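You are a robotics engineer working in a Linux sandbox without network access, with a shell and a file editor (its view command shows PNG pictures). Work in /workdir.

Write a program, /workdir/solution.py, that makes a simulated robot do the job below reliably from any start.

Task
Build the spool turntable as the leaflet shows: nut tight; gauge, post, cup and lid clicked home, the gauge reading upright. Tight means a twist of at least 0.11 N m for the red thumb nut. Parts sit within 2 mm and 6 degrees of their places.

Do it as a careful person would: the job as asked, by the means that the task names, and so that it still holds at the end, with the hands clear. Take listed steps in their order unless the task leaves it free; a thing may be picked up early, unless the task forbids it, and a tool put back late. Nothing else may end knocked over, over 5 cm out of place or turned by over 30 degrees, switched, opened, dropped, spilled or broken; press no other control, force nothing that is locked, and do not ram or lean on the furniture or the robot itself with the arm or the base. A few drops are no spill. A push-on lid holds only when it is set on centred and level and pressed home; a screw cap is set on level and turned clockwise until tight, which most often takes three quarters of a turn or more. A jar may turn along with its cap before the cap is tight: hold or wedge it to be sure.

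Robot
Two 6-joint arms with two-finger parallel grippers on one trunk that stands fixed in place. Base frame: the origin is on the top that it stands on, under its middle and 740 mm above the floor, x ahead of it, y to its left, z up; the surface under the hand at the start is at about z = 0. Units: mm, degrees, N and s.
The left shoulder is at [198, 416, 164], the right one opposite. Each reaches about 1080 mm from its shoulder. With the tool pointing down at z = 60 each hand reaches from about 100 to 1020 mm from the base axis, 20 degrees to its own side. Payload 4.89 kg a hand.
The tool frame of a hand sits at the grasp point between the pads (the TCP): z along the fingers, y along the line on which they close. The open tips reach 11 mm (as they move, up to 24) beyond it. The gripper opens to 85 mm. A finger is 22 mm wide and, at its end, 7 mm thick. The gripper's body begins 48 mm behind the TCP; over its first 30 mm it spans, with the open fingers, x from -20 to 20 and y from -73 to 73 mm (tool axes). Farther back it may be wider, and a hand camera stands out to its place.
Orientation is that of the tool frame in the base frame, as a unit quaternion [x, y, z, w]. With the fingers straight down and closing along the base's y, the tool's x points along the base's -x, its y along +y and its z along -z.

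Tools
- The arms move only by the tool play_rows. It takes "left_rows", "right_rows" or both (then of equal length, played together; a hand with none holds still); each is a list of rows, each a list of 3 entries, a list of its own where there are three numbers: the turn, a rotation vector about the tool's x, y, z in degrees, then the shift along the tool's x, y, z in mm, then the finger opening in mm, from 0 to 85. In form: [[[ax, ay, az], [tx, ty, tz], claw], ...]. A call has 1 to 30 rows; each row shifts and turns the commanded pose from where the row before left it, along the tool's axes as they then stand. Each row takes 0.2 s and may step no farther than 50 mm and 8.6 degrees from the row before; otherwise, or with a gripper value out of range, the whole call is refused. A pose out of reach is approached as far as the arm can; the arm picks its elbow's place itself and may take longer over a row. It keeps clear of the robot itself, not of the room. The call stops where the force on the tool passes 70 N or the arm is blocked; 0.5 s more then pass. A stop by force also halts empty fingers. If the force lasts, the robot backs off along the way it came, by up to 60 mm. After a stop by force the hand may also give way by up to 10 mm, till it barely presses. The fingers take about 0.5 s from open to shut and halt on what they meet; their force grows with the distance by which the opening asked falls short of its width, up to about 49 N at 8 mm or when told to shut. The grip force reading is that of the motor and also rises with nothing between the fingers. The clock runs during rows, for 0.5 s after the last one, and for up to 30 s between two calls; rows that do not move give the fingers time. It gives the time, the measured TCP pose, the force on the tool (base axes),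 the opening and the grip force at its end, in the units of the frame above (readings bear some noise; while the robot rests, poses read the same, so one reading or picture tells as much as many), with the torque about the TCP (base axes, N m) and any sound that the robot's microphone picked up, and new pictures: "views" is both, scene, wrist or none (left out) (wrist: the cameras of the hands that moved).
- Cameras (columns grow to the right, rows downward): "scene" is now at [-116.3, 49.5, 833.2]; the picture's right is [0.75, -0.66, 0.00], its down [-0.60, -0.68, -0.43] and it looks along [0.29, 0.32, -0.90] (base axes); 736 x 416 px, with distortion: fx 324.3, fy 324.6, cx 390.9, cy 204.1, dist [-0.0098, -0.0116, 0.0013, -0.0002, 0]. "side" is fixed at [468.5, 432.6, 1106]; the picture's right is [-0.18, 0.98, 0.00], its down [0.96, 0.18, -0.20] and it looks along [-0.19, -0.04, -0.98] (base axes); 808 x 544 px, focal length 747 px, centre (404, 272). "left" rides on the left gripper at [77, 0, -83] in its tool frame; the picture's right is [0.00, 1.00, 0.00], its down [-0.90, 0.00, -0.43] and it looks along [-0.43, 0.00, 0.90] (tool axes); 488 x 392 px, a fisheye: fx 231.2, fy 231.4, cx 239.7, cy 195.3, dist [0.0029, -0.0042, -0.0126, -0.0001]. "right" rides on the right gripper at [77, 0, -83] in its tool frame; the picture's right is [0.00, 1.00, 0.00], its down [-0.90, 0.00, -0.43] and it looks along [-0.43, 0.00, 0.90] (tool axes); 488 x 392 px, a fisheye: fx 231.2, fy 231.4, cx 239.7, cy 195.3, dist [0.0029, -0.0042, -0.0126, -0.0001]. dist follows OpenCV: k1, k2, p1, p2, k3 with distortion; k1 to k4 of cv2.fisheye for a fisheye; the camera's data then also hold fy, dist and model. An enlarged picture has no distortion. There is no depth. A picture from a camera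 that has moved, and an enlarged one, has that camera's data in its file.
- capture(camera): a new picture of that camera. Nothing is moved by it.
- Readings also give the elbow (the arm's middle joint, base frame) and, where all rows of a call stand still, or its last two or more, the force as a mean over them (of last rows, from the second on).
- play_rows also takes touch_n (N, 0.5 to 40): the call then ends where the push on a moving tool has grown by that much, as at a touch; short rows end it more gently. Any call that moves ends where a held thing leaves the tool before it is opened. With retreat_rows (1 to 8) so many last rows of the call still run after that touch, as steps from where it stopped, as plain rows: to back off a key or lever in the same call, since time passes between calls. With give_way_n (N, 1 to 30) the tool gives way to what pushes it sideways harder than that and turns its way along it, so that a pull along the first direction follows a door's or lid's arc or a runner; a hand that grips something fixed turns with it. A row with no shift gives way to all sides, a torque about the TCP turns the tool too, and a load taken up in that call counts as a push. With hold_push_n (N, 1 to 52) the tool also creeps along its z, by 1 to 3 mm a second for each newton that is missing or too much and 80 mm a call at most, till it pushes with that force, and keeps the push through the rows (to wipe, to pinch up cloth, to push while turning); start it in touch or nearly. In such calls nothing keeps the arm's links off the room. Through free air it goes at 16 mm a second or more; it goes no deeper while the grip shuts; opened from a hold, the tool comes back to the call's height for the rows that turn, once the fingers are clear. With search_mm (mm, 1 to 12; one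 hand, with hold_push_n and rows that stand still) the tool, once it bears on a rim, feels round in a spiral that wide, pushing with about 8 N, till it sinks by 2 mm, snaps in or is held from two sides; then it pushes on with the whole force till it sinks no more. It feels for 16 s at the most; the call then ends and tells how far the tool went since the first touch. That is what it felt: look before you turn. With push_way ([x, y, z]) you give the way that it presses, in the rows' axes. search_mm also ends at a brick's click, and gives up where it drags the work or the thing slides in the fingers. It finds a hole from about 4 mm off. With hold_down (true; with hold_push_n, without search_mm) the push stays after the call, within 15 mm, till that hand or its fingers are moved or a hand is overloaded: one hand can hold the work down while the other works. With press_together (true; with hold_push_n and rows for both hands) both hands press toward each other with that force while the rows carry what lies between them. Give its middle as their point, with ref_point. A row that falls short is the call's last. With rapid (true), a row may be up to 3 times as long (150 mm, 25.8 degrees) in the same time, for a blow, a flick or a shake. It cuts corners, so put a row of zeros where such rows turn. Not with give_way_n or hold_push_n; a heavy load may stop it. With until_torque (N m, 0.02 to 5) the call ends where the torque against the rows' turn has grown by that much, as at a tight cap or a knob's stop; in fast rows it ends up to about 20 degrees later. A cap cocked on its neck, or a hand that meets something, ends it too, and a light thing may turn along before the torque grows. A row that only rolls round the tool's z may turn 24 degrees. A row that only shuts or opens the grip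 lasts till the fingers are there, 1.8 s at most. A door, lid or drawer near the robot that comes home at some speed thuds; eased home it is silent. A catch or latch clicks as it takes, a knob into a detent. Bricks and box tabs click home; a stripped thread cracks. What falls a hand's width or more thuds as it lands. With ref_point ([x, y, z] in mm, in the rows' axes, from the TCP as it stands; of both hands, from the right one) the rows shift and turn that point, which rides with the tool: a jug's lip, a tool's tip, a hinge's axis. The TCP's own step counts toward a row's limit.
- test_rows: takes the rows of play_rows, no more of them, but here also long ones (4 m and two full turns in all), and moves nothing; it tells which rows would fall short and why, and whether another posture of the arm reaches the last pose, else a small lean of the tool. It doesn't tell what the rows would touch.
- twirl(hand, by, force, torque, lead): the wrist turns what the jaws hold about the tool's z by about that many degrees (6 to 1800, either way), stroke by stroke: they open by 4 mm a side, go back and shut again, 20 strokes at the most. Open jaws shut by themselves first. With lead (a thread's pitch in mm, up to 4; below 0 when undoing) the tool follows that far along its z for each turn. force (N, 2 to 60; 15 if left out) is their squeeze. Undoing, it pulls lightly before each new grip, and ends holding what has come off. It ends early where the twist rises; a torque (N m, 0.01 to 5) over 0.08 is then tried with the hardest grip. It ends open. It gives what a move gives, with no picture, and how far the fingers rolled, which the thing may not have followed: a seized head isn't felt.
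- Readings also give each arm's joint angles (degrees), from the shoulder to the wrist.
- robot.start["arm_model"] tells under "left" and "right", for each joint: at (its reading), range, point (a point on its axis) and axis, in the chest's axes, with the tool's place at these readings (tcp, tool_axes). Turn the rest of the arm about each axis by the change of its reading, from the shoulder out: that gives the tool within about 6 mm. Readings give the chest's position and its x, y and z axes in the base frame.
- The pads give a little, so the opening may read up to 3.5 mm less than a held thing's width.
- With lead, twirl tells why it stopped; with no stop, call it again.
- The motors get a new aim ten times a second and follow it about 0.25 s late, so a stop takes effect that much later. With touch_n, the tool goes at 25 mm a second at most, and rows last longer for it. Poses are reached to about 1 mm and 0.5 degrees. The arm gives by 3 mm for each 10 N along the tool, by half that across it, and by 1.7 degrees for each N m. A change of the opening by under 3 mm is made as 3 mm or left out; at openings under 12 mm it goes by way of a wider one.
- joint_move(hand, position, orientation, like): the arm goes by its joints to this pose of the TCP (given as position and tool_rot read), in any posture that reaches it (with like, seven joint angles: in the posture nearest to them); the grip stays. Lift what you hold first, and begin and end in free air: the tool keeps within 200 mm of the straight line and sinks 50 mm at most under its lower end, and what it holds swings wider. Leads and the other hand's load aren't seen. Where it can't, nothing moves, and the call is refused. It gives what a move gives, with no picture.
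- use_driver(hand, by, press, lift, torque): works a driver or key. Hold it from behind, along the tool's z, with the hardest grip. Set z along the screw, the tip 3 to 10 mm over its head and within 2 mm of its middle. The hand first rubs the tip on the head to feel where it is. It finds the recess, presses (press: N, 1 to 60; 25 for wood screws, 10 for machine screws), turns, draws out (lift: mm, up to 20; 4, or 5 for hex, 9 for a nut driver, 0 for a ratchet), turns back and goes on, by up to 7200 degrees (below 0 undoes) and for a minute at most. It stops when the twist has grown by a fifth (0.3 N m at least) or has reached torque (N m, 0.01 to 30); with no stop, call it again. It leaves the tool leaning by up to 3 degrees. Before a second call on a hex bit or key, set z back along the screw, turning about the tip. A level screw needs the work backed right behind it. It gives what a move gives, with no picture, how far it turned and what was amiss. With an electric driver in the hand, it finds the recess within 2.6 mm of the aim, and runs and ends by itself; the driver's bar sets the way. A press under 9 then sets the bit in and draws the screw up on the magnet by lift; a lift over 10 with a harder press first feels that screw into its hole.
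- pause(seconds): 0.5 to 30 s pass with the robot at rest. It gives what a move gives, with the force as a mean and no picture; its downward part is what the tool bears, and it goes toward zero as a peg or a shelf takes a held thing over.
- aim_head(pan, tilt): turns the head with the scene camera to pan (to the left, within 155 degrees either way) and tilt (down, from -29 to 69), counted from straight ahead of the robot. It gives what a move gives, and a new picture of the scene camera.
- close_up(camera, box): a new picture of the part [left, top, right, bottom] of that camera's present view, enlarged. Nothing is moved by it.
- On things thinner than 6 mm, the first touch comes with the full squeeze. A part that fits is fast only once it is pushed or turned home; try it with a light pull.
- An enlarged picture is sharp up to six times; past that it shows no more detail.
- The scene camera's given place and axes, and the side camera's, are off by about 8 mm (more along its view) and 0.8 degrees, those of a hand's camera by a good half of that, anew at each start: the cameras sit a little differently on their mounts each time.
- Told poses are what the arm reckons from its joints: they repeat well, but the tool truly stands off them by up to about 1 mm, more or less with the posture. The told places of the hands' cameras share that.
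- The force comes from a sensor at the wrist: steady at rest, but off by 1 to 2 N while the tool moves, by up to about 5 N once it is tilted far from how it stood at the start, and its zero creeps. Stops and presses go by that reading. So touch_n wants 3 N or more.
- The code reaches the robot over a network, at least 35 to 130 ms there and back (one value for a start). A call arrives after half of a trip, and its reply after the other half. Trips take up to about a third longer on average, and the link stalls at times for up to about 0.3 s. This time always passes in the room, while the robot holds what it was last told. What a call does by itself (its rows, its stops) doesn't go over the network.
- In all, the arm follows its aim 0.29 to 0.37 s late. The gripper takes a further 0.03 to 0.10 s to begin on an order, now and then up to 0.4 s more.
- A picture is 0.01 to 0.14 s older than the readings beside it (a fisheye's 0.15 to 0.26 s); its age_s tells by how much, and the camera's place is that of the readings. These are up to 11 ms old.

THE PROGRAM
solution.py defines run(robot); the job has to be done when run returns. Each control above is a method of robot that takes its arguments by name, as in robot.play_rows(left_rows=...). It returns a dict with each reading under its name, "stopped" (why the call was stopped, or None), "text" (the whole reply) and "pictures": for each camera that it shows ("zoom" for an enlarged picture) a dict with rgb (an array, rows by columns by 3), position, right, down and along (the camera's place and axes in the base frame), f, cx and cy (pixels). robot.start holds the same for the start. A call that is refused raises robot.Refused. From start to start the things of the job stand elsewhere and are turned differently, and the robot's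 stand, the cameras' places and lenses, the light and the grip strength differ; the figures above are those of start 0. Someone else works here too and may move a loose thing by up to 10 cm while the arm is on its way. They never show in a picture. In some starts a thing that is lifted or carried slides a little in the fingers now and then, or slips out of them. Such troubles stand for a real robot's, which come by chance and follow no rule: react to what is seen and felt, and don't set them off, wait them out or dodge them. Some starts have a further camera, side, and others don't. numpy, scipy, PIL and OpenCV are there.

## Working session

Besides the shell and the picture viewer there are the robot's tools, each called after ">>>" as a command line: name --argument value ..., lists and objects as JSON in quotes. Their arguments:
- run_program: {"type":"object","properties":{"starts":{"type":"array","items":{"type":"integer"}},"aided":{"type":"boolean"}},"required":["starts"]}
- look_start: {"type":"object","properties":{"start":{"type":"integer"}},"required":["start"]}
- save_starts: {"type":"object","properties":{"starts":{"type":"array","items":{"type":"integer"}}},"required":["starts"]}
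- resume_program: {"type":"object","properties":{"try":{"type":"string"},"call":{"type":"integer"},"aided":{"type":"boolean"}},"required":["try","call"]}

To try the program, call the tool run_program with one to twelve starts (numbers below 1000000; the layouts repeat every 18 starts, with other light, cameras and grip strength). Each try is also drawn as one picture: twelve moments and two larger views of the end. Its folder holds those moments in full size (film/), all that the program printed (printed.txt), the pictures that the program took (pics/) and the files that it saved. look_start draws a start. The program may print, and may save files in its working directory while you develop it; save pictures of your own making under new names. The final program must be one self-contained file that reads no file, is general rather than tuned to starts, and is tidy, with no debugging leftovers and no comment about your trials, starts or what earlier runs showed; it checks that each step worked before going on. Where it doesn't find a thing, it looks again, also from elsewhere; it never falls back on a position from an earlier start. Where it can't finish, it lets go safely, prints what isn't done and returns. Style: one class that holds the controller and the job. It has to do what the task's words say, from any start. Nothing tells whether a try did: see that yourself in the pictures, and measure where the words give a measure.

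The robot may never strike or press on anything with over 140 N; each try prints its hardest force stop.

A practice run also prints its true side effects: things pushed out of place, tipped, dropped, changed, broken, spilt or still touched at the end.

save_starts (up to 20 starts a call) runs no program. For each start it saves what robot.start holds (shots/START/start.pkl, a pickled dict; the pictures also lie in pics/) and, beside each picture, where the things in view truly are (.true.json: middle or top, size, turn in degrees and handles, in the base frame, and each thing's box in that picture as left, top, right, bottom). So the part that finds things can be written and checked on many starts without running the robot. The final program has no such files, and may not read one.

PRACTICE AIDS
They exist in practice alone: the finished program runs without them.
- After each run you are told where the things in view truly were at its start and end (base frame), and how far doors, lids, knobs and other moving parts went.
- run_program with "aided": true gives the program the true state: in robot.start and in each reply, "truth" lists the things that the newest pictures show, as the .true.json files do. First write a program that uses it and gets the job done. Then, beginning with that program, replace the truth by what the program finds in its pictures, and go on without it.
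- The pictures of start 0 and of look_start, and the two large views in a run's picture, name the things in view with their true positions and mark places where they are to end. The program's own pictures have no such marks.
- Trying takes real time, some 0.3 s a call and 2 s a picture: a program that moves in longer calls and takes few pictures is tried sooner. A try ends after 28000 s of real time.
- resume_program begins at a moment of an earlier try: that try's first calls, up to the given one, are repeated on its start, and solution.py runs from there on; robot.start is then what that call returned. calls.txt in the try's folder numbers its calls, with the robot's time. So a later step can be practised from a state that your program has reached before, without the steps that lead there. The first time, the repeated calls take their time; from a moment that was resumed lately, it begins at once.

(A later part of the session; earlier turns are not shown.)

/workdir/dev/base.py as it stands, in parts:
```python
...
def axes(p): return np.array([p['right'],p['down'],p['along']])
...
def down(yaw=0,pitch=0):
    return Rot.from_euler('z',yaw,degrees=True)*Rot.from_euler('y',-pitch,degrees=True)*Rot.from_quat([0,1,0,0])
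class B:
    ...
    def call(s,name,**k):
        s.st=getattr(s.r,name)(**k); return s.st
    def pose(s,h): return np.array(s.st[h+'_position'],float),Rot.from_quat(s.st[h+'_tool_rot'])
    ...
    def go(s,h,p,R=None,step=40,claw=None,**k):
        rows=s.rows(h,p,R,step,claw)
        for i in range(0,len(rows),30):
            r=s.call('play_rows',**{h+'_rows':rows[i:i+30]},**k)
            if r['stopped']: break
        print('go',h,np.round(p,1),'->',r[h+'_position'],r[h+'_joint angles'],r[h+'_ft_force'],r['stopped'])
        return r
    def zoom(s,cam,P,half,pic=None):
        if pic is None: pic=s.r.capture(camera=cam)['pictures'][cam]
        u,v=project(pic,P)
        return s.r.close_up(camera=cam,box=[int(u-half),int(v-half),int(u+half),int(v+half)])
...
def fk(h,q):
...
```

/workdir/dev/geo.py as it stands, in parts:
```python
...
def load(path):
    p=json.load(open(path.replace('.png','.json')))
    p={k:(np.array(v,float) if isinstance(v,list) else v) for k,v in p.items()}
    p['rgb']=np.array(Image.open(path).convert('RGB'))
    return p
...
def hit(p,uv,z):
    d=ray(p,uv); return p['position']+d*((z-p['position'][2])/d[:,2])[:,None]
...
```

>>> run_program --starts '[13]' --aided true

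```text
start 13: the program ran to its end; ended at 21 s after 12 calls; force stops 0; side effects: none; picture: runs/009_start13/film.png
truly, at the start (base frame, mm): turntable base middle [366.0, 432.0, 31.0], turned -96.0 degrees; race disc middle [245.0, 628.0, 7.0], turned -90.0 degrees; ball cage middle [221.0, 777.0, 7.0], turned -110.0 degrees; spool platter middle [175.0, 286.0, 10.0], turned -99.0 degrees; sample spool middle [531.0, 105.0, 22.0], turned -103.0 degrees; steel ball middle [375.0, 706.0, 13.0], turned -82.0 degrees; steel ball middle [381.0, 660.0, 13.0], turned -82.0 degrees; steel ball middle [388.0, 614.0, 13.0], turned -82.0 degrees; steel ball middle [421.0, 712.0, 13.0], turned -82.0 degrees; steel ball middle [427.0, 666.0, 13.0], turned -82.0 degrees; steel ball middle [433.0, 621.0, 13.0], turned -82.0 degrees; felt plug middle [393.0, 282.0, 9.0], turned -122.0 degrees; desiccant pod middle [372.0, 777.0, 20.0], turned -108.0 degrees; desiccant pod middle [546.0, 712.0, 20.0], turned -70.0 degrees; red thumb nut middle [375.0, 191.0, 7.0], turned -101.0 degrees; wiper post middle [405.0, 230.0, 24.0], turned -75.0 degrees
truly, at the end (base frame, mm): turntable base middle [298.0, 444.0, 31.0], turned -102.0 degrees; race disc middle [245.0, 628.0, 7.0], turned -90.0 degrees; ball cage middle [221.0, 777.0, 7.0], turned -110.0 degrees; spool platter middle [175.0, 286.0, 10.0], turned -99.0 degrees; sample spool middle [531.0, 105.0, 22.0], turned -103.0 degrees; steel ball middle [375.0, 706.0, 13.0], turned -82.0 degrees; steel ball middle [381.0, 660.0, 13.0], turned -82.0 degrees; steel ball middle [388.0, 614.0, 13.0], turned -82.0 degrees; steel ball middle [421.0, 712.0, 13.0], turned -82.0 degrees; steel ball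 middle [427.0, 666.0, 13.0], turned -82.0 degrees; steel ball middle [433.0, 621.0, 13.0], turned -82.0 degrees; felt plug middle [393.0, 282.0, 9.0], turned -122.0 degrees; desiccant pod middle [372.0, 777.0, 20.0], turned -108.0 degrees; desiccant pod middle [546.0, 712.0, 20.0], turned -70.0 degrees; red thumb nut middle [375.0, 191.0, 7.0], turned -101.0 degrees; wiper post middle [405.0, 230.0, 24.0], turned -75.0 degrees
go left [330 750 250] -> [329.1, 750.8, 249.9] [-69.2, -10.4, 0.0, 113.6, 103.1, 89.9, -69.3] [0.1, 0.3, 0.5] None
go left [368.6 456.9 150. ] -> [368.3, 456.5, 148.6] [-32.0, -24.7, 0.0, 138.7, 114.1, 90.3, -32.1] [-0.1, 0.0, 0.9] None
go left [368.6 456.9  55. ] -> [369.1, 456.6, 55.4] [-32.3, -12.5, 0.0, 148.3, 135.7, 89.9, -32.4] [0.0, 0.0, 0.8] None
0.0 [-0.1, -0.2, 0.9] 32.8 [369.1, 456.7, 55.0]
go left [373.6 456.9  55. ] -> [373.8, 456.9, 55.0] [-31.9, -11.5, 0.0, 147.7, 136.2, 89.9, -31.9] [-0.2, 0.0, 0.7] None
go left [383.6 456.9  55. ] -> [383.7, 457.2, 55.6] [-30.9, -9.9, 0.0, 146.7, 137.1, 90.0, -30.9] [-0.4, 0.2, 0.8] None
go left [383.6 456.9  65. ] -> [384.1, 456.4, 64.9] [-30.3, -11.1, 0.0, 145.4, 134.1, 90.4, -30.4] [-0.2, 0.4, -0.1] None
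time_s: 13.8
left_position: [384.2, 456.4, 64.8]
left_tool_rot: [0.0, 1.0, 0.002, -0.004]
left_ft_force: [-0.5, 0.4, -0.1]
left_mean force: [-0.3, 0.32, 0.02]
left_wrist_torque: [-0.07, -0.07, -0.02]
left_width: 0.0
left_gripper_force: 33.0
left_joint angles: [-30.3, -11.1, 0.0, 145.4, 134.1, 90.4, -30.4]
left_elbow: [-7.0, 372.9, 580.9]
right_position: [384.8, 53.0, 333.4]
right_tool_rot: [0.001, 1.0, 0.0, 0.0]
right_ft_force: [0.0, 0.1, 0.2]
right_mean force: [0.0, 0.08, 0.13]
right_wrist_torque: [-0.02, 0.0, 0.0]
right_width: 85.1
right_gripper_force: 0.0
right_joint angles: [42.0, 8.9, 0.0, 82.3, 91.3, 90.0, 42.1]
right_elbow: [104.1, -371.1, 584.0]
chest position: [0.0, -0.1, 164.2]
chest axes: [[1.0, 0.0, 0.0], [0.0, 1.0, 0.0], [0.0, 0.0, 1.0]]
head pan, tilt: [37.0, 59.1]
go left [438.6 456.9  55. ] -> [438.9, 457.0, 55.3] [-26.2, -0.7, 0.0, 138.7, 137.9, 89.9, -26.2] [-0.4, 0.2, 0.2] None
go left [438.6 456.9 150. ] -> [438.2, 456.3, 150.1] [-26.1, -12.2, 0.0, 130.8, 118.9, 90.0, -26.1] [-0.3, 0.0, -0.2] None
```

>>> run_program --starts '[0,31]' --aided true

```text
start 0: the program ran to its end; ended at 22 s after 12 calls; force stops 0; side effects: none; picture: runs/010_start0/film.png
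truly, at the start (base frame, mm): turntable base middle [312.0, 419.0, 31.0], turned -98.0 degrees; race disc middle [270.0, 618.0, 7.0], turned -88.0 degrees; ball cage middle [221.0, 767.0, 7.0], turned -84.0 degrees; spool platter middle [191.0, 222.0, 10.0], turned -85.0 degrees; sample spool middle [484.0, 95.0, 22.0], turned -75.0 degrees; steel ball middle [375.0, 704.0, 13.0], turned -79.0 degrees; steel ball middle [384.0, 658.0, 13.0], turned -79.0 degrees; steel ball middle [393.0, 613.0, 13.0], turned -79.0 degrees; steel ball middle [421.0, 712.0, 13.0], turned -79.0 degrees; steel ball middle [429.0, 667.0, 13.0], turned -79.0 degrees; steel ball middle [438.0, 622.0, 13.0], turned -79.0 degrees; felt plug middle [382.0, 150.0, 9.0], turned -109.0 degrees; desiccant pod middle [310.0, 719.0, 20.0], turned -82.0 degrees; desiccant pod middle [458.0, 822.0, 20.0], turned -83.0 degrees; red thumb nut middle [280.0, 80.0, 7.0], turned -100.0 degrees; wiper post middle [379.0, 221.0, 24.0], turned -108.0 degrees
truly, at the end (base frame, mm): turntable base middle [379.0, 420.0, 31.0], turned -100.0 degrees; race disc middle [270.0, 618.0, 7.0], turned -88.0 degrees; ball cage middle [221.0, 767.0, 7.0], turned -84.0 degrees; spool platter middle [191.0, 222.0, 10.0], turned -85.0 degrees; sample spool middle [484.0, 95.0, 22.0], turned -75.0 degrees; steel ball middle [375.0, 704.0, 13.0], turned -79.0 degrees; steel ball middle [384.0, 658.0, 13.0], turned -79.0 degrees; steel ball middle [393.0, 613.0, 13.0], turned -79.0 degrees; steel ball middle [421.0, 712.0, 13.0], turned -79.0 degrees; steel ball middle [429.0, 667.0, 13.0], turned -79.0 degrees; steel ball middle [438.0, 622.0, 13.0], turned -79.0 degrees; felt plug middle [382.0, 150.0, 9.0],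 turned -109.0 degrees; desiccant pod middle [310.0, 719.0, 20.0], turned -82.0 degrees; desiccant pod middle [458.0, 822.0, 20.0], turned -83.0 degrees; red thumb nut middle [280.0, 80.0, 7.0], turned -100.0 degrees; wiper post middle [379.0, 221.0, 24.0], turned -108.0 degrees
go left [330 750 250] -> [330.1, 749.9, 249.3] [-69.0, -10.4, 0.0, 113.8, 103.4, 90.1, -69.0] [-0.1, -0.1, 0.4] None
go left [315.5 443.8 150. ] -> [314.9, 443.9, 150.3] [-36.8, -37.4, 0.0, 143.6, 106.2, 90.1, -36.8] [0.0, 0.5, 0.4] None
go left [315.5 443.8  55. ] -> [316.2, 443.8, 55.5] [-36.7, -25.3, 0.0, 155.0, 129.7, 90.0, -36.7] [-0.1, -0.3, 0.7] None
10.1 [-0.2, 1.4, 0.8] 49.0 [316.2, 444.0, 55.6]
go left [320.5 443.8  55. ] -> [317.9, 443.2, 55.4] [-36.0, -24.4, 0.0, 154.6, 129.9, 90.3, -36.0] [-9.0, -0.2, 6.3] None
go left [330.5 443.8  55. ] -> [332.0, 443.8, 54.2] [-34.4, -20.9, 0.0, 153.4, 132.7, 89.9, -34.5] [-4.8, -0.8, 0.8] None
go left [330.5 443.8  65. ] -> [330.9, 444.3, 64.8] [-35.0, -23.5, 0.0, 152.6, 129.4, 89.7, -35.0] [0.3, -0.3, -6.1] None
time_s: 14.2
left_position: [330.8, 444.3, 64.6]
left_tool_rot: [0.0, 1.0, -0.002, 0.003]
left_ft_force: [0.2, 0.0, -5.8]
left_mean force: [0.24, -0.02, -5.81]
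left_wrist_torque: [0.16, 0.0, 0.01]
left_width: 9.6
left_gripper_force: 48.6
left_joint angles: [-35.1, -23.5, 0.0, 152.6, 129.3, 89.6, -35.1]
left_elbow: [-74.2, 317.0, 553.9]
right_position: [385.3, 49.0, 311.7]
right_tool_rot: [0.0, 1.0, 0.0, 0.001]
right_ft_force: [-0.1, -0.2, -0.1]
right_mean force: [-0.08, -0.05, 0.13]
right_wrist_torque: [0.04, 0.0, 0.0]
right_width: 85.2
right_gripper_force: 0.0
right_joint angles: [41.7, 8.6, 0.0, 85.9, 94.6, 90.0, 41.7]
right_elbow: [103.0, -372.1, 584.1]
chest position: [-0.1, 0.1, 164.1]
chest axes: [[1.0, 0.0, -0.0001], [0.0, 1.0, -0.0001], [0.0001, 0.0001, 1.0]]
head pan, tilt: [48.6, 64.4]
go left [385.5 443.8  55. ] -> [386.2, 444.6, 55.4] [-28.4, -9.4, 0.0, 146.1, 136.5, 90.1, -28.5] [-0.2, -0.1, -5.7] None
go left [385.5 443.8 150. ] -> [384.6, 443.2, 150.7] [-28.5, -22.2, 0.0, 137.2, 115.3, 89.9, -28.5] [0.4, -0.1, 0.2] None

start 31: the program ran to its end; ended at 20 s after 12 calls; force stops 0; side effects: none; picture: runs/010_start31/film.png
truly, at the start (base frame, mm): turntable base middle [366.0, 432.0, 31.0], turned -96.0 degrees; race disc middle [245.0, 628.0, 7.0], turned -90.0 degrees; ball cage middle [221.0, 777.0, 7.0], turned -110.0 degrees; spool platter middle [175.0, 286.0, 10.0], turned -99.0 degrees; sample spool middle [531.0, 105.0, 22.0], turned -103.0 degrees; steel ball middle [375.0, 706.0, 13.0], turned -82.0 degrees; steel ball middle [381.0, 660.0, 13.0], turned -82.0 degrees; steel ball middle [388.0, 614.0, 13.0], turned -82.0 degrees; steel ball middle [421.0, 712.0, 13.0], turned -82.0 degrees; steel ball middle [427.0, 666.0, 13.0], turned -82.0 degrees; steel ball middle [433.0, 621.0, 13.0], turned -82.0 degrees; felt plug middle [393.0, 282.0, 9.0], turned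 -122.0 degrees; desiccant pod middle [372.0, 777.0, 20.0], turned -108.0 degrees; desiccant pod middle [546.0, 712.0, 20.0], turned -70.0 degrees; red thumb nut middle [375.0, 191.0, 7.0], turned -101.0 degrees; wiper post middle [405.0, 230.0, 24.0], turned -75.0 degrees
truly, at the end (base frame, mm): turntable base middle [451.0, 455.0, 31.0], turned -93.0 degrees; race disc middle [245.0, 628.0, 7.0], turned -90.0 degrees; ball cage middle [221.0, 777.0, 7.0], turned -110.0 degrees; spool platter middle [175.0, 286.0, 10.0], turned -99.0 degrees; sample spool middle [531.0, 105.0, 22.0], turned -103.0 degrees; steel ball middle [375.0, 706.0, 13.0], turned -82.0 degrees; steel ball middle [381.0, 660.0, 13.0], turned -82.0 degrees; steel ball middle [388.0, 614.0, 13.0], turned -82.0 degrees; steel ball middle [421.0, 712.0, 13.0], turned -82.0 degrees; steel ball middle [427.0, 666.0, 13.0], turned -82.0 degrees; steel ball middle [433.0, 621.0, 13.0], turned -82.0 degrees; felt plug middle [393.0, 282.0, 9.0], turned -122.0 degrees; desiccant pod middle [372.0, 777.0, 20.0], turned -108.0 degrees; desiccant pod middle [546.0, 712.0, 20.0], turned -70.0 degrees; red thumb nut middle [375.0, 191.0, 7.0], turned -101.0 degrees; wiper post middle [405.0, 230.0, 24.0], turned -75.0 degrees
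go left [330 750 250] -> [329.3, 750.4, 249.8] [-69.2, -10.4, 0.0, 113.6, 103.1, 89.9, -69.2] [0.8, -0.1, 0.4] None
go left [368.6 456.9 150. ] -> [368.7, 456.4, 148.6] [-31.9, -24.6, 0.0, 138.7, 114.2, 90.5, -31.8] [0.3, 0.7, 0.6] None
go left [368.6 456.9  55. ] -> [368.5, 456.5, 55.4] [-32.5, -12.6, 0.0, 148.5, 135.9, 89.8, -32.5] [0.4, 0.3, 0.4] None
0.0 [0.5, 0.2, 0.6] 34.6 [368.5, 456.5, 55.3]
go left [373.6 456.9  55. ] -> [373.9, 457.7, 55.0] [-32.1, -11.6, 0.0, 147.8, 136.3, 89.8, -32.1] [0.2, 0.1, 0.0] None
go left [383.6 456.9  55. ] -> [384.0, 456.6, 54.8] [-30.5, -9.5, 0.0, 146.4, 136.9, 90.3, -30.5] [-0.2, -0.2, 0.0] None
go left [383.6 456.9  65. ] -> [383.5, 457.5, 65.1] [-31.0, -11.5, 0.0, 145.7, 134.3, 89.9, -31.0] [0.8, 0.1, -0.6] None
time_s: 12.7
left_position: [383.5, 457.4, 65.2]
left_tool_rot: [0.0, 1.0, 0.0, 0.001]
left_ft_force: [1.1, -0.1, -0.9]
left_mean force: [0.77, 0.02, -0.75]
left_wrist_torque: [-0.01, 0.16, -0.03]
left_width: 0.0
left_gripper_force: 34.5
left_joint angles: [-31.0, -11.5, 0.0, 145.7, 134.3, 89.9, -31.0]
left_elbow: [-9.0, 369.9, 580.8]
right_position: [382.9, 66.7, 304.5]
right_tool_rot: [0.0, 1.0, 0.0, 0.0]
right_ft_force: [0.1, 0.0, -0.3]
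right_mean force: [-0.1, -0.08, 0.0]
right_wrist_torque: [0.0, 0.03, -0.01]
right_width: 85.1
right_gripper_force: 0.0
right_joint angles: [43.2, 10.6, 0.0, 84.6, 95.2, 90.0, 43.2]
right_elbow: [112.1, -361.8, 582.0]
chest position: [-0.1, 0.0, 164.1]
chest axes: [[1.0, 0.0, 0.0], [0.0, 1.0, 0.0], [0.0, 0.0, 1.0]]
head pan, tilt: [33.8, 59.5]
go left [438.6 456.9  55. ] -> [436.6, 456.3, 55.8] [-26.2, -1.1, 0.0, 139.0, 137.7, 90.0, -26.1] [-8.2, -1.1, 4.0] None
go left [438.6 456.9 150. ] -> [440.5, 458.0, 149.6] [-26.1, -11.7, 0.0, 130.5, 119.0, 90.1, -26.4] [0.1, 0.2, -0.5] None
```

```bash
cd /workdir; python3 - <<'E'
import sys; sys.path.insert(0,'dev')
from geo import *
z=load('runs/002_start0/pics/003_zoom.png')
print(hit(z,[[226,84],[343,111],[395,268],[330,330],[271,177]],16)-[12,8,0])
E
cat dev/base.py > solution.py; cat >> solution.py <<'E'
import pickle
def run(robot):
    b=B(robot); out=[]
    def shot(h,name,P,size):
        p,R=b.pose(h); 
        pic=dict(robot.start['pictures'][h]); R0=Rot.from_quat(robot.start[h+'_tool_rot']); T=(R*R0.inv())
        pic['position']=p+T.apply(pic['position']-robot.start[h+'_position'])
        for k in('right','down','along'): pic[k]=T.apply(pic[k])
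        half=max(41,231*size/np.linalg.norm(pic['position']-P)*1.15)
        r=b.zoom(h,P,half,pic); out.append(dict(h=h,name=name,P=P,pic=r['pictures']['zoom'],st={k:v for k,v in b.st.items() if k not in('pictures',)},zst={k:v for k,v in r.items() if k!='pictures'}))
    def views(h,name,P,size,vs):
        P=np.array(P,float)
        for yaw,pitch,off,dist in vs:
            R=down(yaw,pitch); b.go(h,P-R.apply([off,0,dist]),R); b.call('pause',seconds=.5); shot(h,name,P,size)
        b.go(h,P+[0,0,150],down(yaw))
    V=lambda y:[(y,0,77,80),(y+90,0,0,70),(y-80,0,0,70),(y,35,0,70)]
    b.go('left',[330,750,250],down(0))
    views('left','cage',[221,767,7],58,V(60))
    views('left','race',[270,618,7],58,[(0,0,77,90),(0,-20,0,80),(180-60,30,0,80)])
    views('left','pod',[458,822,20],28,V(40))
    views('left','ball',[421,712,13],25,V(40)[:2])
    views('left','stud',[315,444,35],38,[(0,0,77,110),(0,-20,0,100),(150,25,0,100)])
    views('left','podB',[376,503,12],24,[(0,0,77,90),(90,0,0,90),(150,30,0,100)])
    b.go('left',[330,750,300],down(30))
    for q in ([-130,-20,0,110,90,90,0],[-168,-20,0,110,90,90,0]):
        p,R,_=fk('left',q)
        r=b.call('joint_move',hand='left',position=p.tolist(),orientation=Rot.from_matrix(R).as_quat().tolist(),like=q)
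    views('right','spool',[484,95,22],62,V(30))
    views('right','felt',[382,150,9],20,V(60)[::3])
    views('right','post',[379,221,24],30,V(90))
    views('right','cup',[330,188,10],24,V(60))
    views('right','nut',[280,80,7],20,V(60))
    views('right','lid',[225,124,7],24,V(60))
    views('right','gauge',[217,39,8],30,V(60))
    views('right','platter',[191,222,10],62,V(70))
    views('right','gring',[263,348,12],32,[(70,0,77,90),(150,0,0,80),(70,30,0,90)])
    views('right','socket',[340,332,14],22,[(70,0,77,90),(150,0,0,80),(70,30,0,90)])
    views('right','base',[312,419,10],150,[(70,0,77,200)])
    pickle.dump(out,open('views.pkl','wb'))
    b.go('right',[350,0,100],down(0))
    for d in (0,0,0,.2,.2,.2,.2,.5,.5,-.5,-.5,-.2,-.2,1,-1,3,-3,20,0,-20,0,0):
        r=b.call('play_rows',right_rows=[[[0,0,0],[0,d,0],85]]); p=r['right_position']; r=b.call('pause',seconds=.5); print('step',d,p,r['right_position'],r['right_tool_rot'])
E
```

```text
[[214.00328343  30.18261238  16.        ]
 [218.43464741 121.20967127  16.        ]
 [327.25465937 185.40323409  16.        ]
 [380.30107276 148.95288933  16.        ]
 [277.38433369  80.13704055  16.        ]]
```

>>> run_program --starts '[0]'

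```text
start 0: the program crashed; ended at 6 s after 4 calls; force stops 0; side effects: none; picture: runs/011_start0/film.png
truly, at the start (base frame, mm): turntable base middle [312.0, 419.0, 31.0], turned -98.0 degrees; race disc middle [270.0, 618.0, 7.0], turned -88.0 degrees; ball cage middle [221.0, 767.0, 7.0], turned -84.0 degrees; spool platter middle [191.0, 222.0, 10.0], turned -85.0 degrees; sample spool middle [484.0, 95.0, 22.0], turned -75.0 degrees; steel ball middle [375.0, 704.0, 13.0], turned -79.0 degrees; steel ball middle [384.0, 658.0, 13.0], turned -79.0 degrees; steel ball middle [393.0, 613.0, 13.0], turned -79.0 degrees; steel ball middle [421.0, 712.0, 13.0], turned -79.0 degrees; steel ball middle [429.0, 667.0, 13.0], turned -79.0 degrees; steel ball middle [438.0, 622.0, 13.0], turned -79.0 degrees; felt plug middle [382.0, 150.0, 9.0], turned -109.0 degrees; desiccant pod middle [310.0, 719.0, 20.0], turned -82.0 degrees; desiccant pod middle [458.0, 822.0, 20.0], turned -83.0 degrees; red thumb nut middle [280.0, 80.0, 7.0], turned -100.0 degrees; wiper post middle [379.0, 221.0, 24.0], turned -108.0 degrees
truly, at the end (base frame, mm): turntable base middle [312.0, 419.0, 31.0], turned -98.0 degrees; race disc middle [270.0, 618.0, 7.0], turned -88.0 degrees; ball cage middle [221.0, 767.0, 7.0], turned -84.0 degrees; spool platter middle [191.0, 222.0, 10.0], turned -85.0 degrees; sample spool middle [484.0, 95.0, 22.0], turned -75.0 degrees; steel ball middle [375.0, 704.0, 13.0], turned -79.0 degrees; steel ball middle [384.0, 658.0, 13.0], turned -79.0 degrees; steel ball middle [393.0, 613.0, 13.0], turned -79.0 degrees; steel ball middle [421.0, 712.0, 13.0], turned -79.0 degrees; steel ball middle [429.0, 667.0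, 13.0], turned -79.0 degrees; steel ball middle [438.0, 622.0, 13.0], turned -79.0 degrees; felt plug middle [382.0, 150.0, 9.0], turned -109.0 degrees; desiccant pod middle [310.0, 719.0, 20.0], turned -82.0 degrees; desiccant pod middle [458.0, 822.0, 20.0], turned -83.0 degrees; red thumb nut middle [280.0, 80.0, 7.0], turned -100.0 degrees; wiper post middle [379.0, 221.0, 24.0], turned -108.0 degrees
go left [330 750 250] -> [329.4, 749.4, 249.8] [-69.0, -10.5, 0.0, 113.8, 103.4, 90.1, -69.0] [0.0, -0.3, 0.4] None
go left [259.5 833.7  87. ] -> [260.0, 833.8, 86.0] [-81.3, 6.0, 0.0, 125.1, 131.1, 89.7, -21.3] [0.3, -0.2, 0.2] None
Traceback (most recent call last):
  File "solution.py", line 91, in run
    views('left','cage',[221,767,7],58,V(60))
    ~~~~~^^^^^^^^^^^^^^^^^^^^^^^^^^^^^^^^^^^^
  File "solution.py", line 87, in views
    R=down(yaw,pitch); b.go(h,P-R.apply([off,0,dist]),R); b.call('pause',seconds=.5); shot(h,name,P,size)
                                                                                      ~~~~^^^^^^^^^^^^^^^
  File "solution.py", line 83, in shot
    r=b.zoom(h,P,half,pic); out.append(dict(h=h,name=name,P=P,pic=r['pictures']['zoom'],st={k:v for k,v in b.st.items() if k not in('pictures',)},zst={k:v for k,v in r.items() if k!='pictures'}))
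  File "solution.py", line 43, in zoom
    return s.r.close_up(camera=cam,box=[int(u-half),int(v-half),int(u+half),int(v+half)])
           ~~~~~~~~~~~~^^^^^^^^^^^^^^^^^^^^^^^^^^^^^^^^^^^^^^^^^^^^^^^^^^^^^^^^^^^^^^^^^^
Refused: -3 is not a number from 0 to 392
```

```bash
cd /workdir; for f in dev/base.py solution.py; do sed -i 's/box=\[int(u-half),int(v-half),int(u+half),int(v+half)\]/box=[int(max(0,u-half)),int(max(0,v-half)),int(min(488,u+half)),int(min(392,v+half))]/; s/^        print(.go.,h/        if r["stopped"] or np.linalg.norm(np.array(r[h+"_position"])-p)>3: print("go",h/' $f; done; sed -i 's/\[225,124,7\]/[219,122,7]/; s/\[217,39,8\]/[215,31,8]/; s/\[330,188,10\]/[328,186,10]/' solution.py
```

```text
(no output)
```

>>> run_program --starts '[0]'

```text
start 0: the program ran to its end; ended at 337 s after 234 calls; force stops 0; side effects: none; picture: runs/012_start0/film.png
truly, at the start (base frame, mm): turntable base middle [312.0, 419.0, 31.0], turned -98.0 degrees; race disc middle [270.0, 618.0, 7.0], turned -88.0 degrees; ball cage middle [221.0, 767.0, 7.0], turned -84.0 degrees; spool platter middle [191.0, 222.0, 10.0], turned -85.0 degrees; sample spool middle [484.0, 95.0, 22.0], turned -75.0 degrees; steel ball middle [375.0, 704.0, 13.0], turned -79.0 degrees; steel ball middle [384.0, 658.0, 13.0], turned -79.0 degrees; steel ball middle [393.0, 613.0, 13.0], turned -79.0 degrees; steel ball middle [421.0, 712.0, 13.0], turned -79.0 degrees; steel ball middle [429.0, 667.0, 13.0], turned -79.0 degrees; steel ball middle [438.0, 622.0, 13.0], turned -79.0 degrees; felt plug middle [382.0, 150.0, 9.0], turned -109.0 degrees; desiccant pod middle [310.0, 719.0, 20.0], turned -82.0 degrees; desiccant pod middle [458.0, 822.0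, 20.0], turned -83.0 degrees; red thumb nut middle [280.0, 80.0, 7.0], turned -100.0 degrees; wiper post middle [379.0, 221.0, 24.0], turned -108.0 degrees
truly, at the end (base frame, mm): turntable base middle [237.0, 410.0, 31.0], turned -95.0 degrees; race disc middle [270.0, 618.0, 7.0], turned -88.0 degrees; ball cage middle [221.0, 767.0, 7.0], turned -84.0 degrees; spool platter middle [191.0, 222.0, 10.0], turned -85.0 degrees; sample spool middle [484.0, 95.0, 22.0], turned -75.0 degrees; steel ball middle [375.0, 704.0, 13.0], turned -79.0 degrees; steel ball middle [384.0, 658.0, 13.0], turned -79.0 degrees; steel ball middle [393.0, 613.0, 13.0], turned -79.0 degrees; steel ball middle [421.0, 712.0, 13.0], turned -79.0 degrees; steel ball middle [429.0, 667.0, 13.0], turned -79.0 degrees; steel ball middle [438.0, 622.0, 13.0], turned -79.0 degrees; felt plug middle [382.0, 150.0, 9.0], turned -109.0 degrees; desiccant pod middle [310.0, 719.0, 20.0], turned -82.0 degrees; desiccant pod middle [458.0, 822.0, 20.0], turned -83.0 degrees; red thumb nut middle [280.0, 80.0, 7.0], turned -100.0 degrees; wiper post middle [379.0, 221.0, 24.0], turned -108.0 degrees
go left [200.9 732.2  64.3] -> [206.3, 741.3, 68.6] [-105.0, -16.2, 0.0, 159.4, 158.6, 68.1, -64.8] [-1.0, 0.0, 0.1] None
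go right [338.3 491.4 210. ] -> [338.8, 417.7, 188.7] [62.8, 70.4, 0.0, 1.1, 71.6, 89.9, -6.9] [0.7, -0.2, -0.3] None
step 0 [348.6, 0.1, 99.9] [348.6, 0.1, 100.0] [-0.001, 1.0, 0.002, 0.001]
step 0 [348.6, 0.1, 100.0] [348.6, 0.1, 99.9] [-0.001, 1.0, 0.002, 0.001]
step 0 [348.6, 0.1, 99.9] [348.6, 0.1, 100.0] [-0.001, 1.0, 0.002, 0.001]
step 0.2 [348.6, 0.1, 100.0] [348.6, 0.1, 100.0] [-0.001, 1.0, 0.002, 0.001]
step 0.2 [348.6, 0.1, 100.0] [348.6, 0.1, 99.9] [-0.001, 1.0, 0.002, 0.001]
step 0.2 [348.6, 0.1, 100.0] [348.6, 0.1, 100.0] [-0.001, 1.0, 0.002, 0.001]
step 0.2 [349.2, 1.0, 99.8] [349.2, 0.9, 99.8] [-0.001, 1.0, 0.002, 0.001]
step 0.5 [349.2, 1.0, 99.8] [349.2, 0.9, 99.8] [-0.001, 1.0, 0.002, 0.001]
step 0.5 [349.2, 0.9, 99.8] [349.2, 0.9, 99.8] [-0.001, 1.0, 0.002, 0.001]
step -0.5 [349.2, 1.0, 99.8] [349.2, 0.9, 99.8] [-0.001, 1.0, 0.002, 0.001]
step -0.5 [349.2, 0.9, 99.8] [349.2, 0.9, 99.8] [-0.001, 1.0, 0.002, 0.001]
step -0.2 [349.2, 0.9, 99.8] [349.2, 0.9, 99.8] [-0.001, 1.0, 0.002, 0.001]
step -0.2 [349.2, 0.9, 99.8] [349.2, 1.0, 99.8] [-0.001, 1.0, 0.002, 0.001]
step 1 [349.2, 0.9, 99.8] [349.2, 0.9, 99.8] [-0.001, 1.0, 0.002, 0.001]
step -1 [349.2, 0.9, 99.8] [349.2, 0.9, 99.8] [-0.001, 1.0, 0.002, 0.001]
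step 3 [349.1, 3.5, 99.9] [349.2, 3.3, 99.9] [-0.001, 1.0, 0.002, 0.001]
step -3 [349.0, 0.4, 99.9] [349.1, 0.4, 100.0] [-0.001, 1.0, 0.002, 0.001]
step 20 [348.7, 20.6, 100.0] [348.8, 20.1, 100.0] [-0.001, 1.0, 0.002, 0.001]
step 0 [348.8, 20.2, 100.0] [348.8, 20.2, 100.0] [-0.001, 1.0, 0.002, 0.001]
step -20 [349.0, 0.1, 100.1] [349.2, 0.1, 100.2] [-0.001, 1.0, 0.002, 0.001]
step 0 [349.2, 0.1, 100.2] [349.2, 0.1, 100.2] [-0.001, 1.0, 0.002, 0.001]
step 0 [349.2, 0.1, 100.2] [349.2, 0.1, 100.2] [-0.001, 1.0, 0.002, 0.001]
```

```bash
cd /workdir; cat > dev/mont.py <<'E'
import numpy as np, cv2
from PIL import Image
def mont(ims,cols,path='/tmp/a.png',size=488,labels=None,rot=True):
    rows=(len(ims)+cols-1)//cols; W=np.zeros((rows*size,cols*size,3),np.uint8)
    for j,im in enumerate(ims):
        if rot: im=im[::-1,::-1]
        s=size/max(im.shape[:2]); im=cv2.resize(np.ascontiguousarray(im),None,fx=s,fy=s,interpolation=cv2.INTER_AREA if s<1 else cv2.INTER_CUBIC)[:size,:size].copy()
        if labels: cv2.putText(im,str(labels[j]),(4,14),cv2.FONT_HERSHEY_SIMPLEX,.45,(255,255,0),1)
        W[(j//cols)*size:(j//cols)*size+im.shape[0],(j%cols)*size:(j%cols)*size+im.shape[1]]=im
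    Image.fromarray(W).save(path)
E
python3 - <<'E'
import sys,pickle; sys.path.insert(0,'dev')
from mont import *
V=pickle.load(open('runs/012_start0/views.pkl','rb'))
mont([v['pic']['rgb'] for v in V],9,size=200,labels=[f"{i} {v['name']}" for i,v in enumerate(V)])
E
```

```text
(no output)
```

View /tmp/a.png

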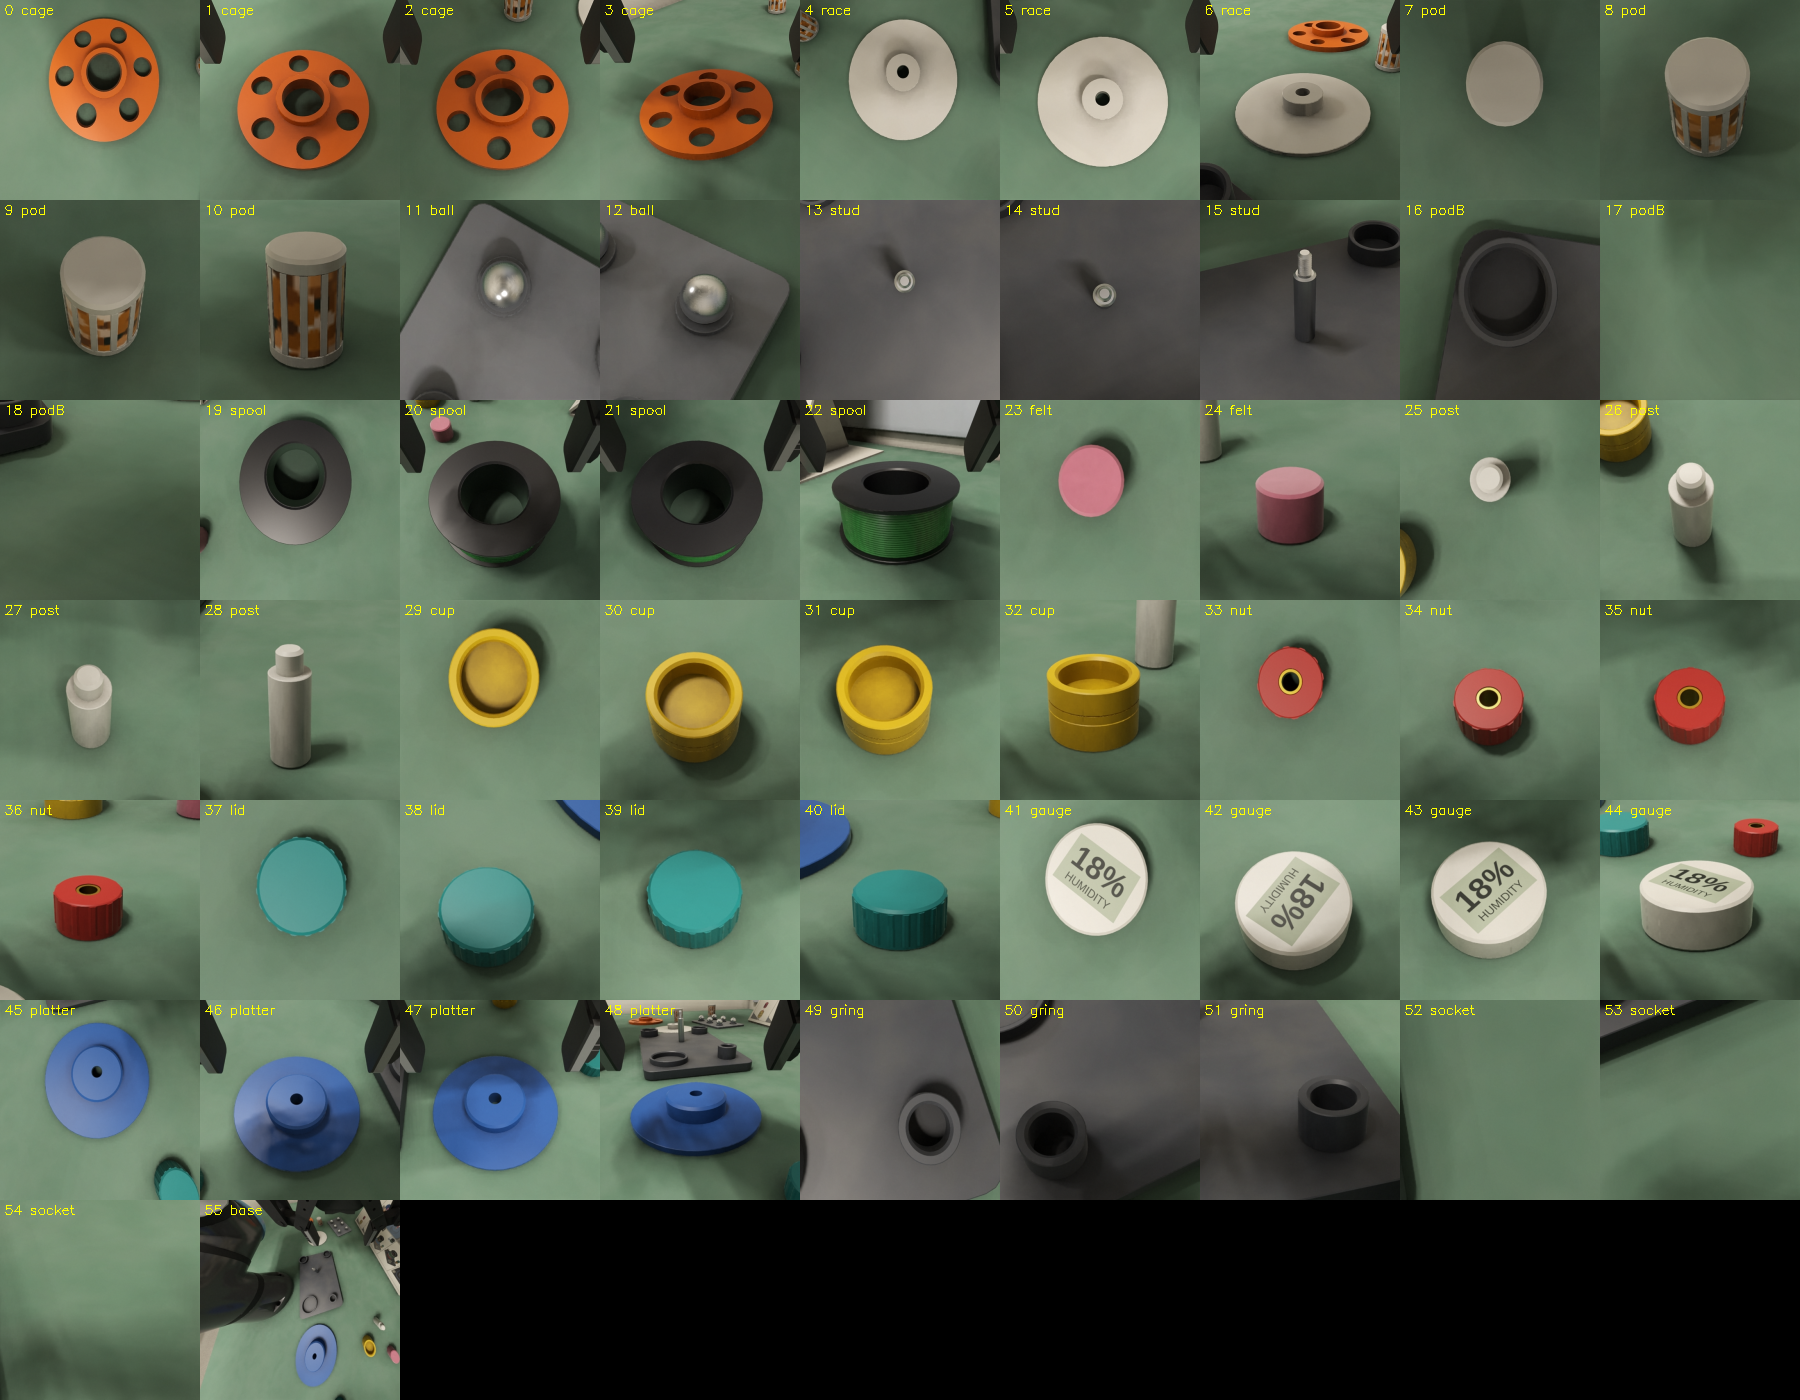

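```bash
cd /workdir; python3 - <<'E'
import sys,pickle; sys.path.insert(0,'dev')
from base import *
np.set_printoptions(precision=2,suppress=True,linewidth=200)
V=pickle.load(open('runs/012_start0/views.pkl','rb'))
for i in [0,1,2,3,4,7,8,9,10,13,15,19,20,21,22,45,46,47,48]:
    v=V[i];h=v['h'];s=v['zst'];p=v['pic'];R=Rot.from_quat(s[h+'_tool_rot'])
    print(i,h,R.inv().apply(p['position']-s[h+'_position']),(R.inv()*Rot.from_matrix(axes(p).T)).as_euler('xyz',degrees=True),p['f'],p['rgb'].shape,np.array(s[h+'_position'])-v['st'][h+'_position'],s[h+'_tool_rot'])
E
```

```text
Traceback (most recent call last):
  File "<stdin>", line 6, in <module>
KeyError: 'left_tool_rot'
```

```bash
cd /workdir; python3 - <<'E'
import sys,pickle; sys.path.insert(0,'dev')
from base import *
np.set_printoptions(precision=2,suppress=True,linewidth=200)
V=pickle.load(open('runs/012_start0/views.pkl','rb'))
print(V[0]['zst'], V[0]['st'].keys())
for i in [0,1,2,3,4,7,8,9,10,13,15,19,20,21,22,45,46,47,48]:
    v=V[i];h=v['h'];s=v['st'];p=v['pic'];R=Rot.from_quat(s[h+'_tool_rot'])
    print(i,h,R.inv().apply(p['position']-s[h+'_position']),(R.inv()*Rot.from_matrix(axes(p).T)).as_euler('xyz',degrees=True),p['f'],p['rgb'].shape,s[h+'_tool_rot'])
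E
```

```text
{'stopped': None, 'text': '1.72 times; it has an f, cx and cy of its own', '1.72 times; it has an f, cx and cy of its own': ''} dict_keys(['stopped', 'text', 'time_s', 'left_position', 'left_tool_rot', 'left_ft_force', 'left_mean force', 'left_wrist_torque', 'left_width', 'left_gripper_force', 'left_joint angles', 'left_elbow', 'right_position', 'right_tool_rot', 'right_ft_force', 'right_mean force', 'right_wrist_torque', 'right_width', 'right_gripper_force', 'right_joint angles', 'right_elbow', 'chest position', 'chest axes', 'head pan, tilt'])
0 left [ 78.48  -0.24 -83.17] [-25.48   0.09  89.98] 397.8 (488, 488, 3) [-0.499, 0.867, -0.003, 0.003]
1 left [ 77.15   1.77 -82.6 ] [-25.48  -0.01  90.01] 559.1 (488, 488, 3) [0.966, -0.258, 0.0, 0.0]
2 left [ 76.88  -1.68 -82.59] [-25.62  -0.02  90.  ] 562.4 (488, 488, 3) [0.173, 0.985, 0.0, -0.004]
3 left [ 78.49  -0.91 -83.52] [-25.59  -0.04  90.05] 546.8 (488, 488, 3) [-0.31, 0.923, 0.114, 0.199]
4 left [ 77.31  -1.59 -82.79] [-25.5    0.04  90.07] 428.0 (488, 488, 3) [-0.002, 1.0, -0.003, 0.0]
7 left [ 78.56  -0.8  -82.66] [-25.59  -0.09  90.05] 954.4 (488, 488, 3) [-0.34, 0.94, 0.0, -0.003]
8 left [ 77.72   1.64 -82.76] [-25.5   -0.    90.02] 1263.5 (488, 488, 3) [0.906, -0.423, 0.002, -0.002]
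9 left [ 76.55  -1.61 -83.09] [-25.44  -0.03  90.01] 1263.5 (488, 488, 3) [0.34, 0.941, -0.001, 0.001]
10 left [ 78.36  -0.79 -83.71] [-25.57   0.07  89.99] 1263.5 (488, 488, 3) [-0.324, 0.897, 0.102, 0.281]
13 left [ 77.81  -1.39 -82.9 ] [-25.58   0.05  90.13] 817.9 (488, 488, 3) [-0.002, 1.0, 0.0, 0.0]
15 left [ 76.69   1.73 -82.7 ] [-25.48  -0.04  90.03] 1067.5 (488, 488, 3) [0.943, -0.252, -0.209, -0.055]
19 right [ 77.56   0.11 -82.98] [-25.46  -0.05  90.03] 368.7 (488, 488, 3) [-0.258, 0.966, 0.002, 0.0]
20 right [ 76.85   0.96 -82.44] [-25.52  -0.02  90.1 ] 517.1 (488, 488, 3) [0.867, -0.498, 0.002, 0.0]
21 right [ 77.21  -0.78 -82.48] [-25.6    0.03  89.99] 514.9 (488, 488, 3) [0.423, 0.906, -0.001, -0.002]
22 right [ 77.6   -0.14 -83.29] [-25.55   0.04  90.06] 514.3 (488, 488, 3) [-0.244, 0.922, 0.076, 0.292]
45 right [ 77.18   0.54 -82.91] [-25.46  -0.03  89.97] 368.7 (488, 488, 3) [-0.571, 0.821, 0.001, 0.001]
46 right [ 76.25   0.87 -82.87] [-25.37  -0.13  90.05] 517.1 (488, 488, 3) [0.985, -0.171, 0.002, 0.001]
47 right [ 77.52  -0.72 -82.73] [-25.52   0.02  90.04] 510.9 (488, 488, 3) [0.088, 0.996, 0.001, -0.001]
48 right [ 77.3    0.5  -83.24] [-25.46  -0.02  89.95] 518.7 (488, 488, 3) [-0.547, 0.781, 0.172, 0.248]
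```

```bash
cd /workdir; cat > dev/meas.py <<'E'
import sys,pickle; sys.path.insert(0,'/workdir/dev')
from base import *
from mont import mont
from scipy.optimize import least_squares
np.set_printoptions(precision=2,suppress=True,linewidth=200)
NOM=Rot.from_euler('xyz',[-25.52,0,90],degrees=True)
def prep(v):
    p=v['pic']; h=v['h']
    g=cv2.GaussianBlur(p['rgb'].astype(np.float32),(0,0),0.8)
    return dict(img=g,rgb=p['rgb'],f=p['f'],c=np.array([p['cx'],p['cy']]),R=(Rot.from_matrix(axes(p).T)*NOM.inv()).as_matrix(),p=np.array(v['st'][h+'_position']),h=h,name=v['name'],P=v['P'],told=p['position'])
def cam(v,m): return v['R']@(NOM*Rot.from_rotvec(m[3:],degrees=True)).as_matrix(), v['p']+v['R']@(np.array([77,0,-83.])+m[:3])
def proj(v,m,P):
    R,p=cam(v,m); c=(P-p)@R; return c[...,:2]/c[...,2:]*v['f']+v['c']
def circ(r,z,n=72):
    a=np.arange(n)*2*np.pi/n; return np.c_[r*np.cos(a),r*np.sin(a),np.full(n,z)],np.c_[-np.sin(a),np.cos(a),0*a]
def peaks(v,uv,t,rng,near=False):
    n=np.c_[-t[:,1],t[:,0]]; s=np.arange(-rng-1,rng+1.01,.5)
    g=uv[:,None]+n[:,None]*s[None,:,None]
    pr=sum(cv2.remap(v['img'],(g[...,0]+k*t[:,:1]).astype('f4'),(g[...,1]+k*t[:,1:]).astype('f4'),cv2.INTER_CUBIC,borderMode=cv2.BORDER_REPLICATE) for k in(-1.5,0,1.5))/3
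    d=np.linalg.norm(pr[:,2:]-pr[:,:-2],axis=2); s=s[1:-1]
    k=np.clip(d.argmax(1),1,len(s)-2); i=np.arange(len(k)); a,b,c=d[i,k-1],d[i,k],d[i,k+1]
    off=s[k]+.25*(a-c)/np.minimum(a-2*b+c,-1e-6)
    return uv+n*off[:,None],n,(b>=a)&(b>=c)&(b>2.5)
def solve(views,x0,model,ranges):
    """model(x,i)->(mount,points,tangents)"""
    x=np.array(x0,float)
    for rg in ranges:
        obs=[]
        for i,v in enumerate(views):
            m,P,T=model(x,i); uv=proj(v,m,P); t=proj(v,m,P+.1*T)-uv; t/=np.linalg.norm(t,axis=1,keepdims=True)
            sc=v['f']/np.linalg.norm(P.mean(0)-cam(v,m)[1]); obs.append(peaks(v,uv,t,max(1,rg*sc))+(sc,))
        def res(x):
            return [(((proj(v,*model(x,i)[:2])-q)*n).sum(1)/sc)[ok] for i,(v,(q,n,ok,sc)) in enumerate(zip(views,obs))]
        x=least_squares(lambda x:np.concatenate(res(x)),x,loss='cauchy',f_scale=max(.1,rg/6)).x
    return x,[round(float(np.median(abs(r))),3) for r in res(x)]
E
python3 - <<'E'
import sys; sys.path.insert(0,'/workdir/dev')
from meas import *
V=[prep(v) for v in pickle.load(open('/workdir/runs/012_start0/views.pkl','rb'))]
def calib(idx,circles,xy):
    vs=[V[i] for i in idx]; n=len(circles)
    def model(x,i):
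        PT=[circ(*circles[k]) if len(x)==8 else circ(x[8+2*k],x[9+2*k]) for k in range(n)]
        return x[:6],np.vstack([a for a,b in PT])+[x[6],x[7],0],np.vstack([b for a,b in PT])
    x,r=solve(vs,np.r_[np.zeros(6),xy],model,[10,8,5,3,2]); print(x,r)
    x,r=solve(vs,np.r_[x,np.ravel(circles)],model,[2,1.5,1,.6,.6]); print(x,r); return x
calib([45,46,47,48],[(55,4),(4,19)],[191,222])
calib([19,20,21,22],[(50,44),(26,44)],[484,95])
calib([0,1,2,3],[(50,5)],[221,767])
calib([4,5,6],[(50,3),(5.5,14)],[270,618])
E
```

```text
[  4.07  -1.09  -8.01  -0.32  -0.54   0.44 191.36 222.49] [0.513, 0.464, 0.494, 0.286]
[  2.33  -3.43  -8.68   0.1    0.13   0.4  191.37 222.43  54.66   4.82   5.19  19.15] [0.038, 0.068, 0.065, 0.072]
[  1.46  -3.29 -10.01   0.44   0.08   0.21 483.55  94.64] [0.172, 0.238, 0.154, 0.335]
[  3.13  -3.13  -9.34  -0.11   0.03   0.23 483.58  94.7   49.75  44.61  26.15  43.17] [0.11, 0.047, 0.163, 0.06]
[  1.9   -0.66  -1.18  -0.27   0.34   0.16 221.23 766.81] [0.102, 0.019, 0.028, 0.177]
[  1.38  -0.49  -2.14  -0.14   0.3    0.14 221.2  766.8   49.91   5.95] [0.025, 0.029, 0.025, 0.036]
[  2.05  -1.05  -2.57  -0.33   0.49  -0.06 270.04 618.2 ] [0.281, 0.156, 0.128]
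[  0.7   -1.38  -1.97  -0.24   0.47  -0.08 270.77 617.76  49.29   4.23   5.17  15.38] [0.04, 0.051, 0.022]
```

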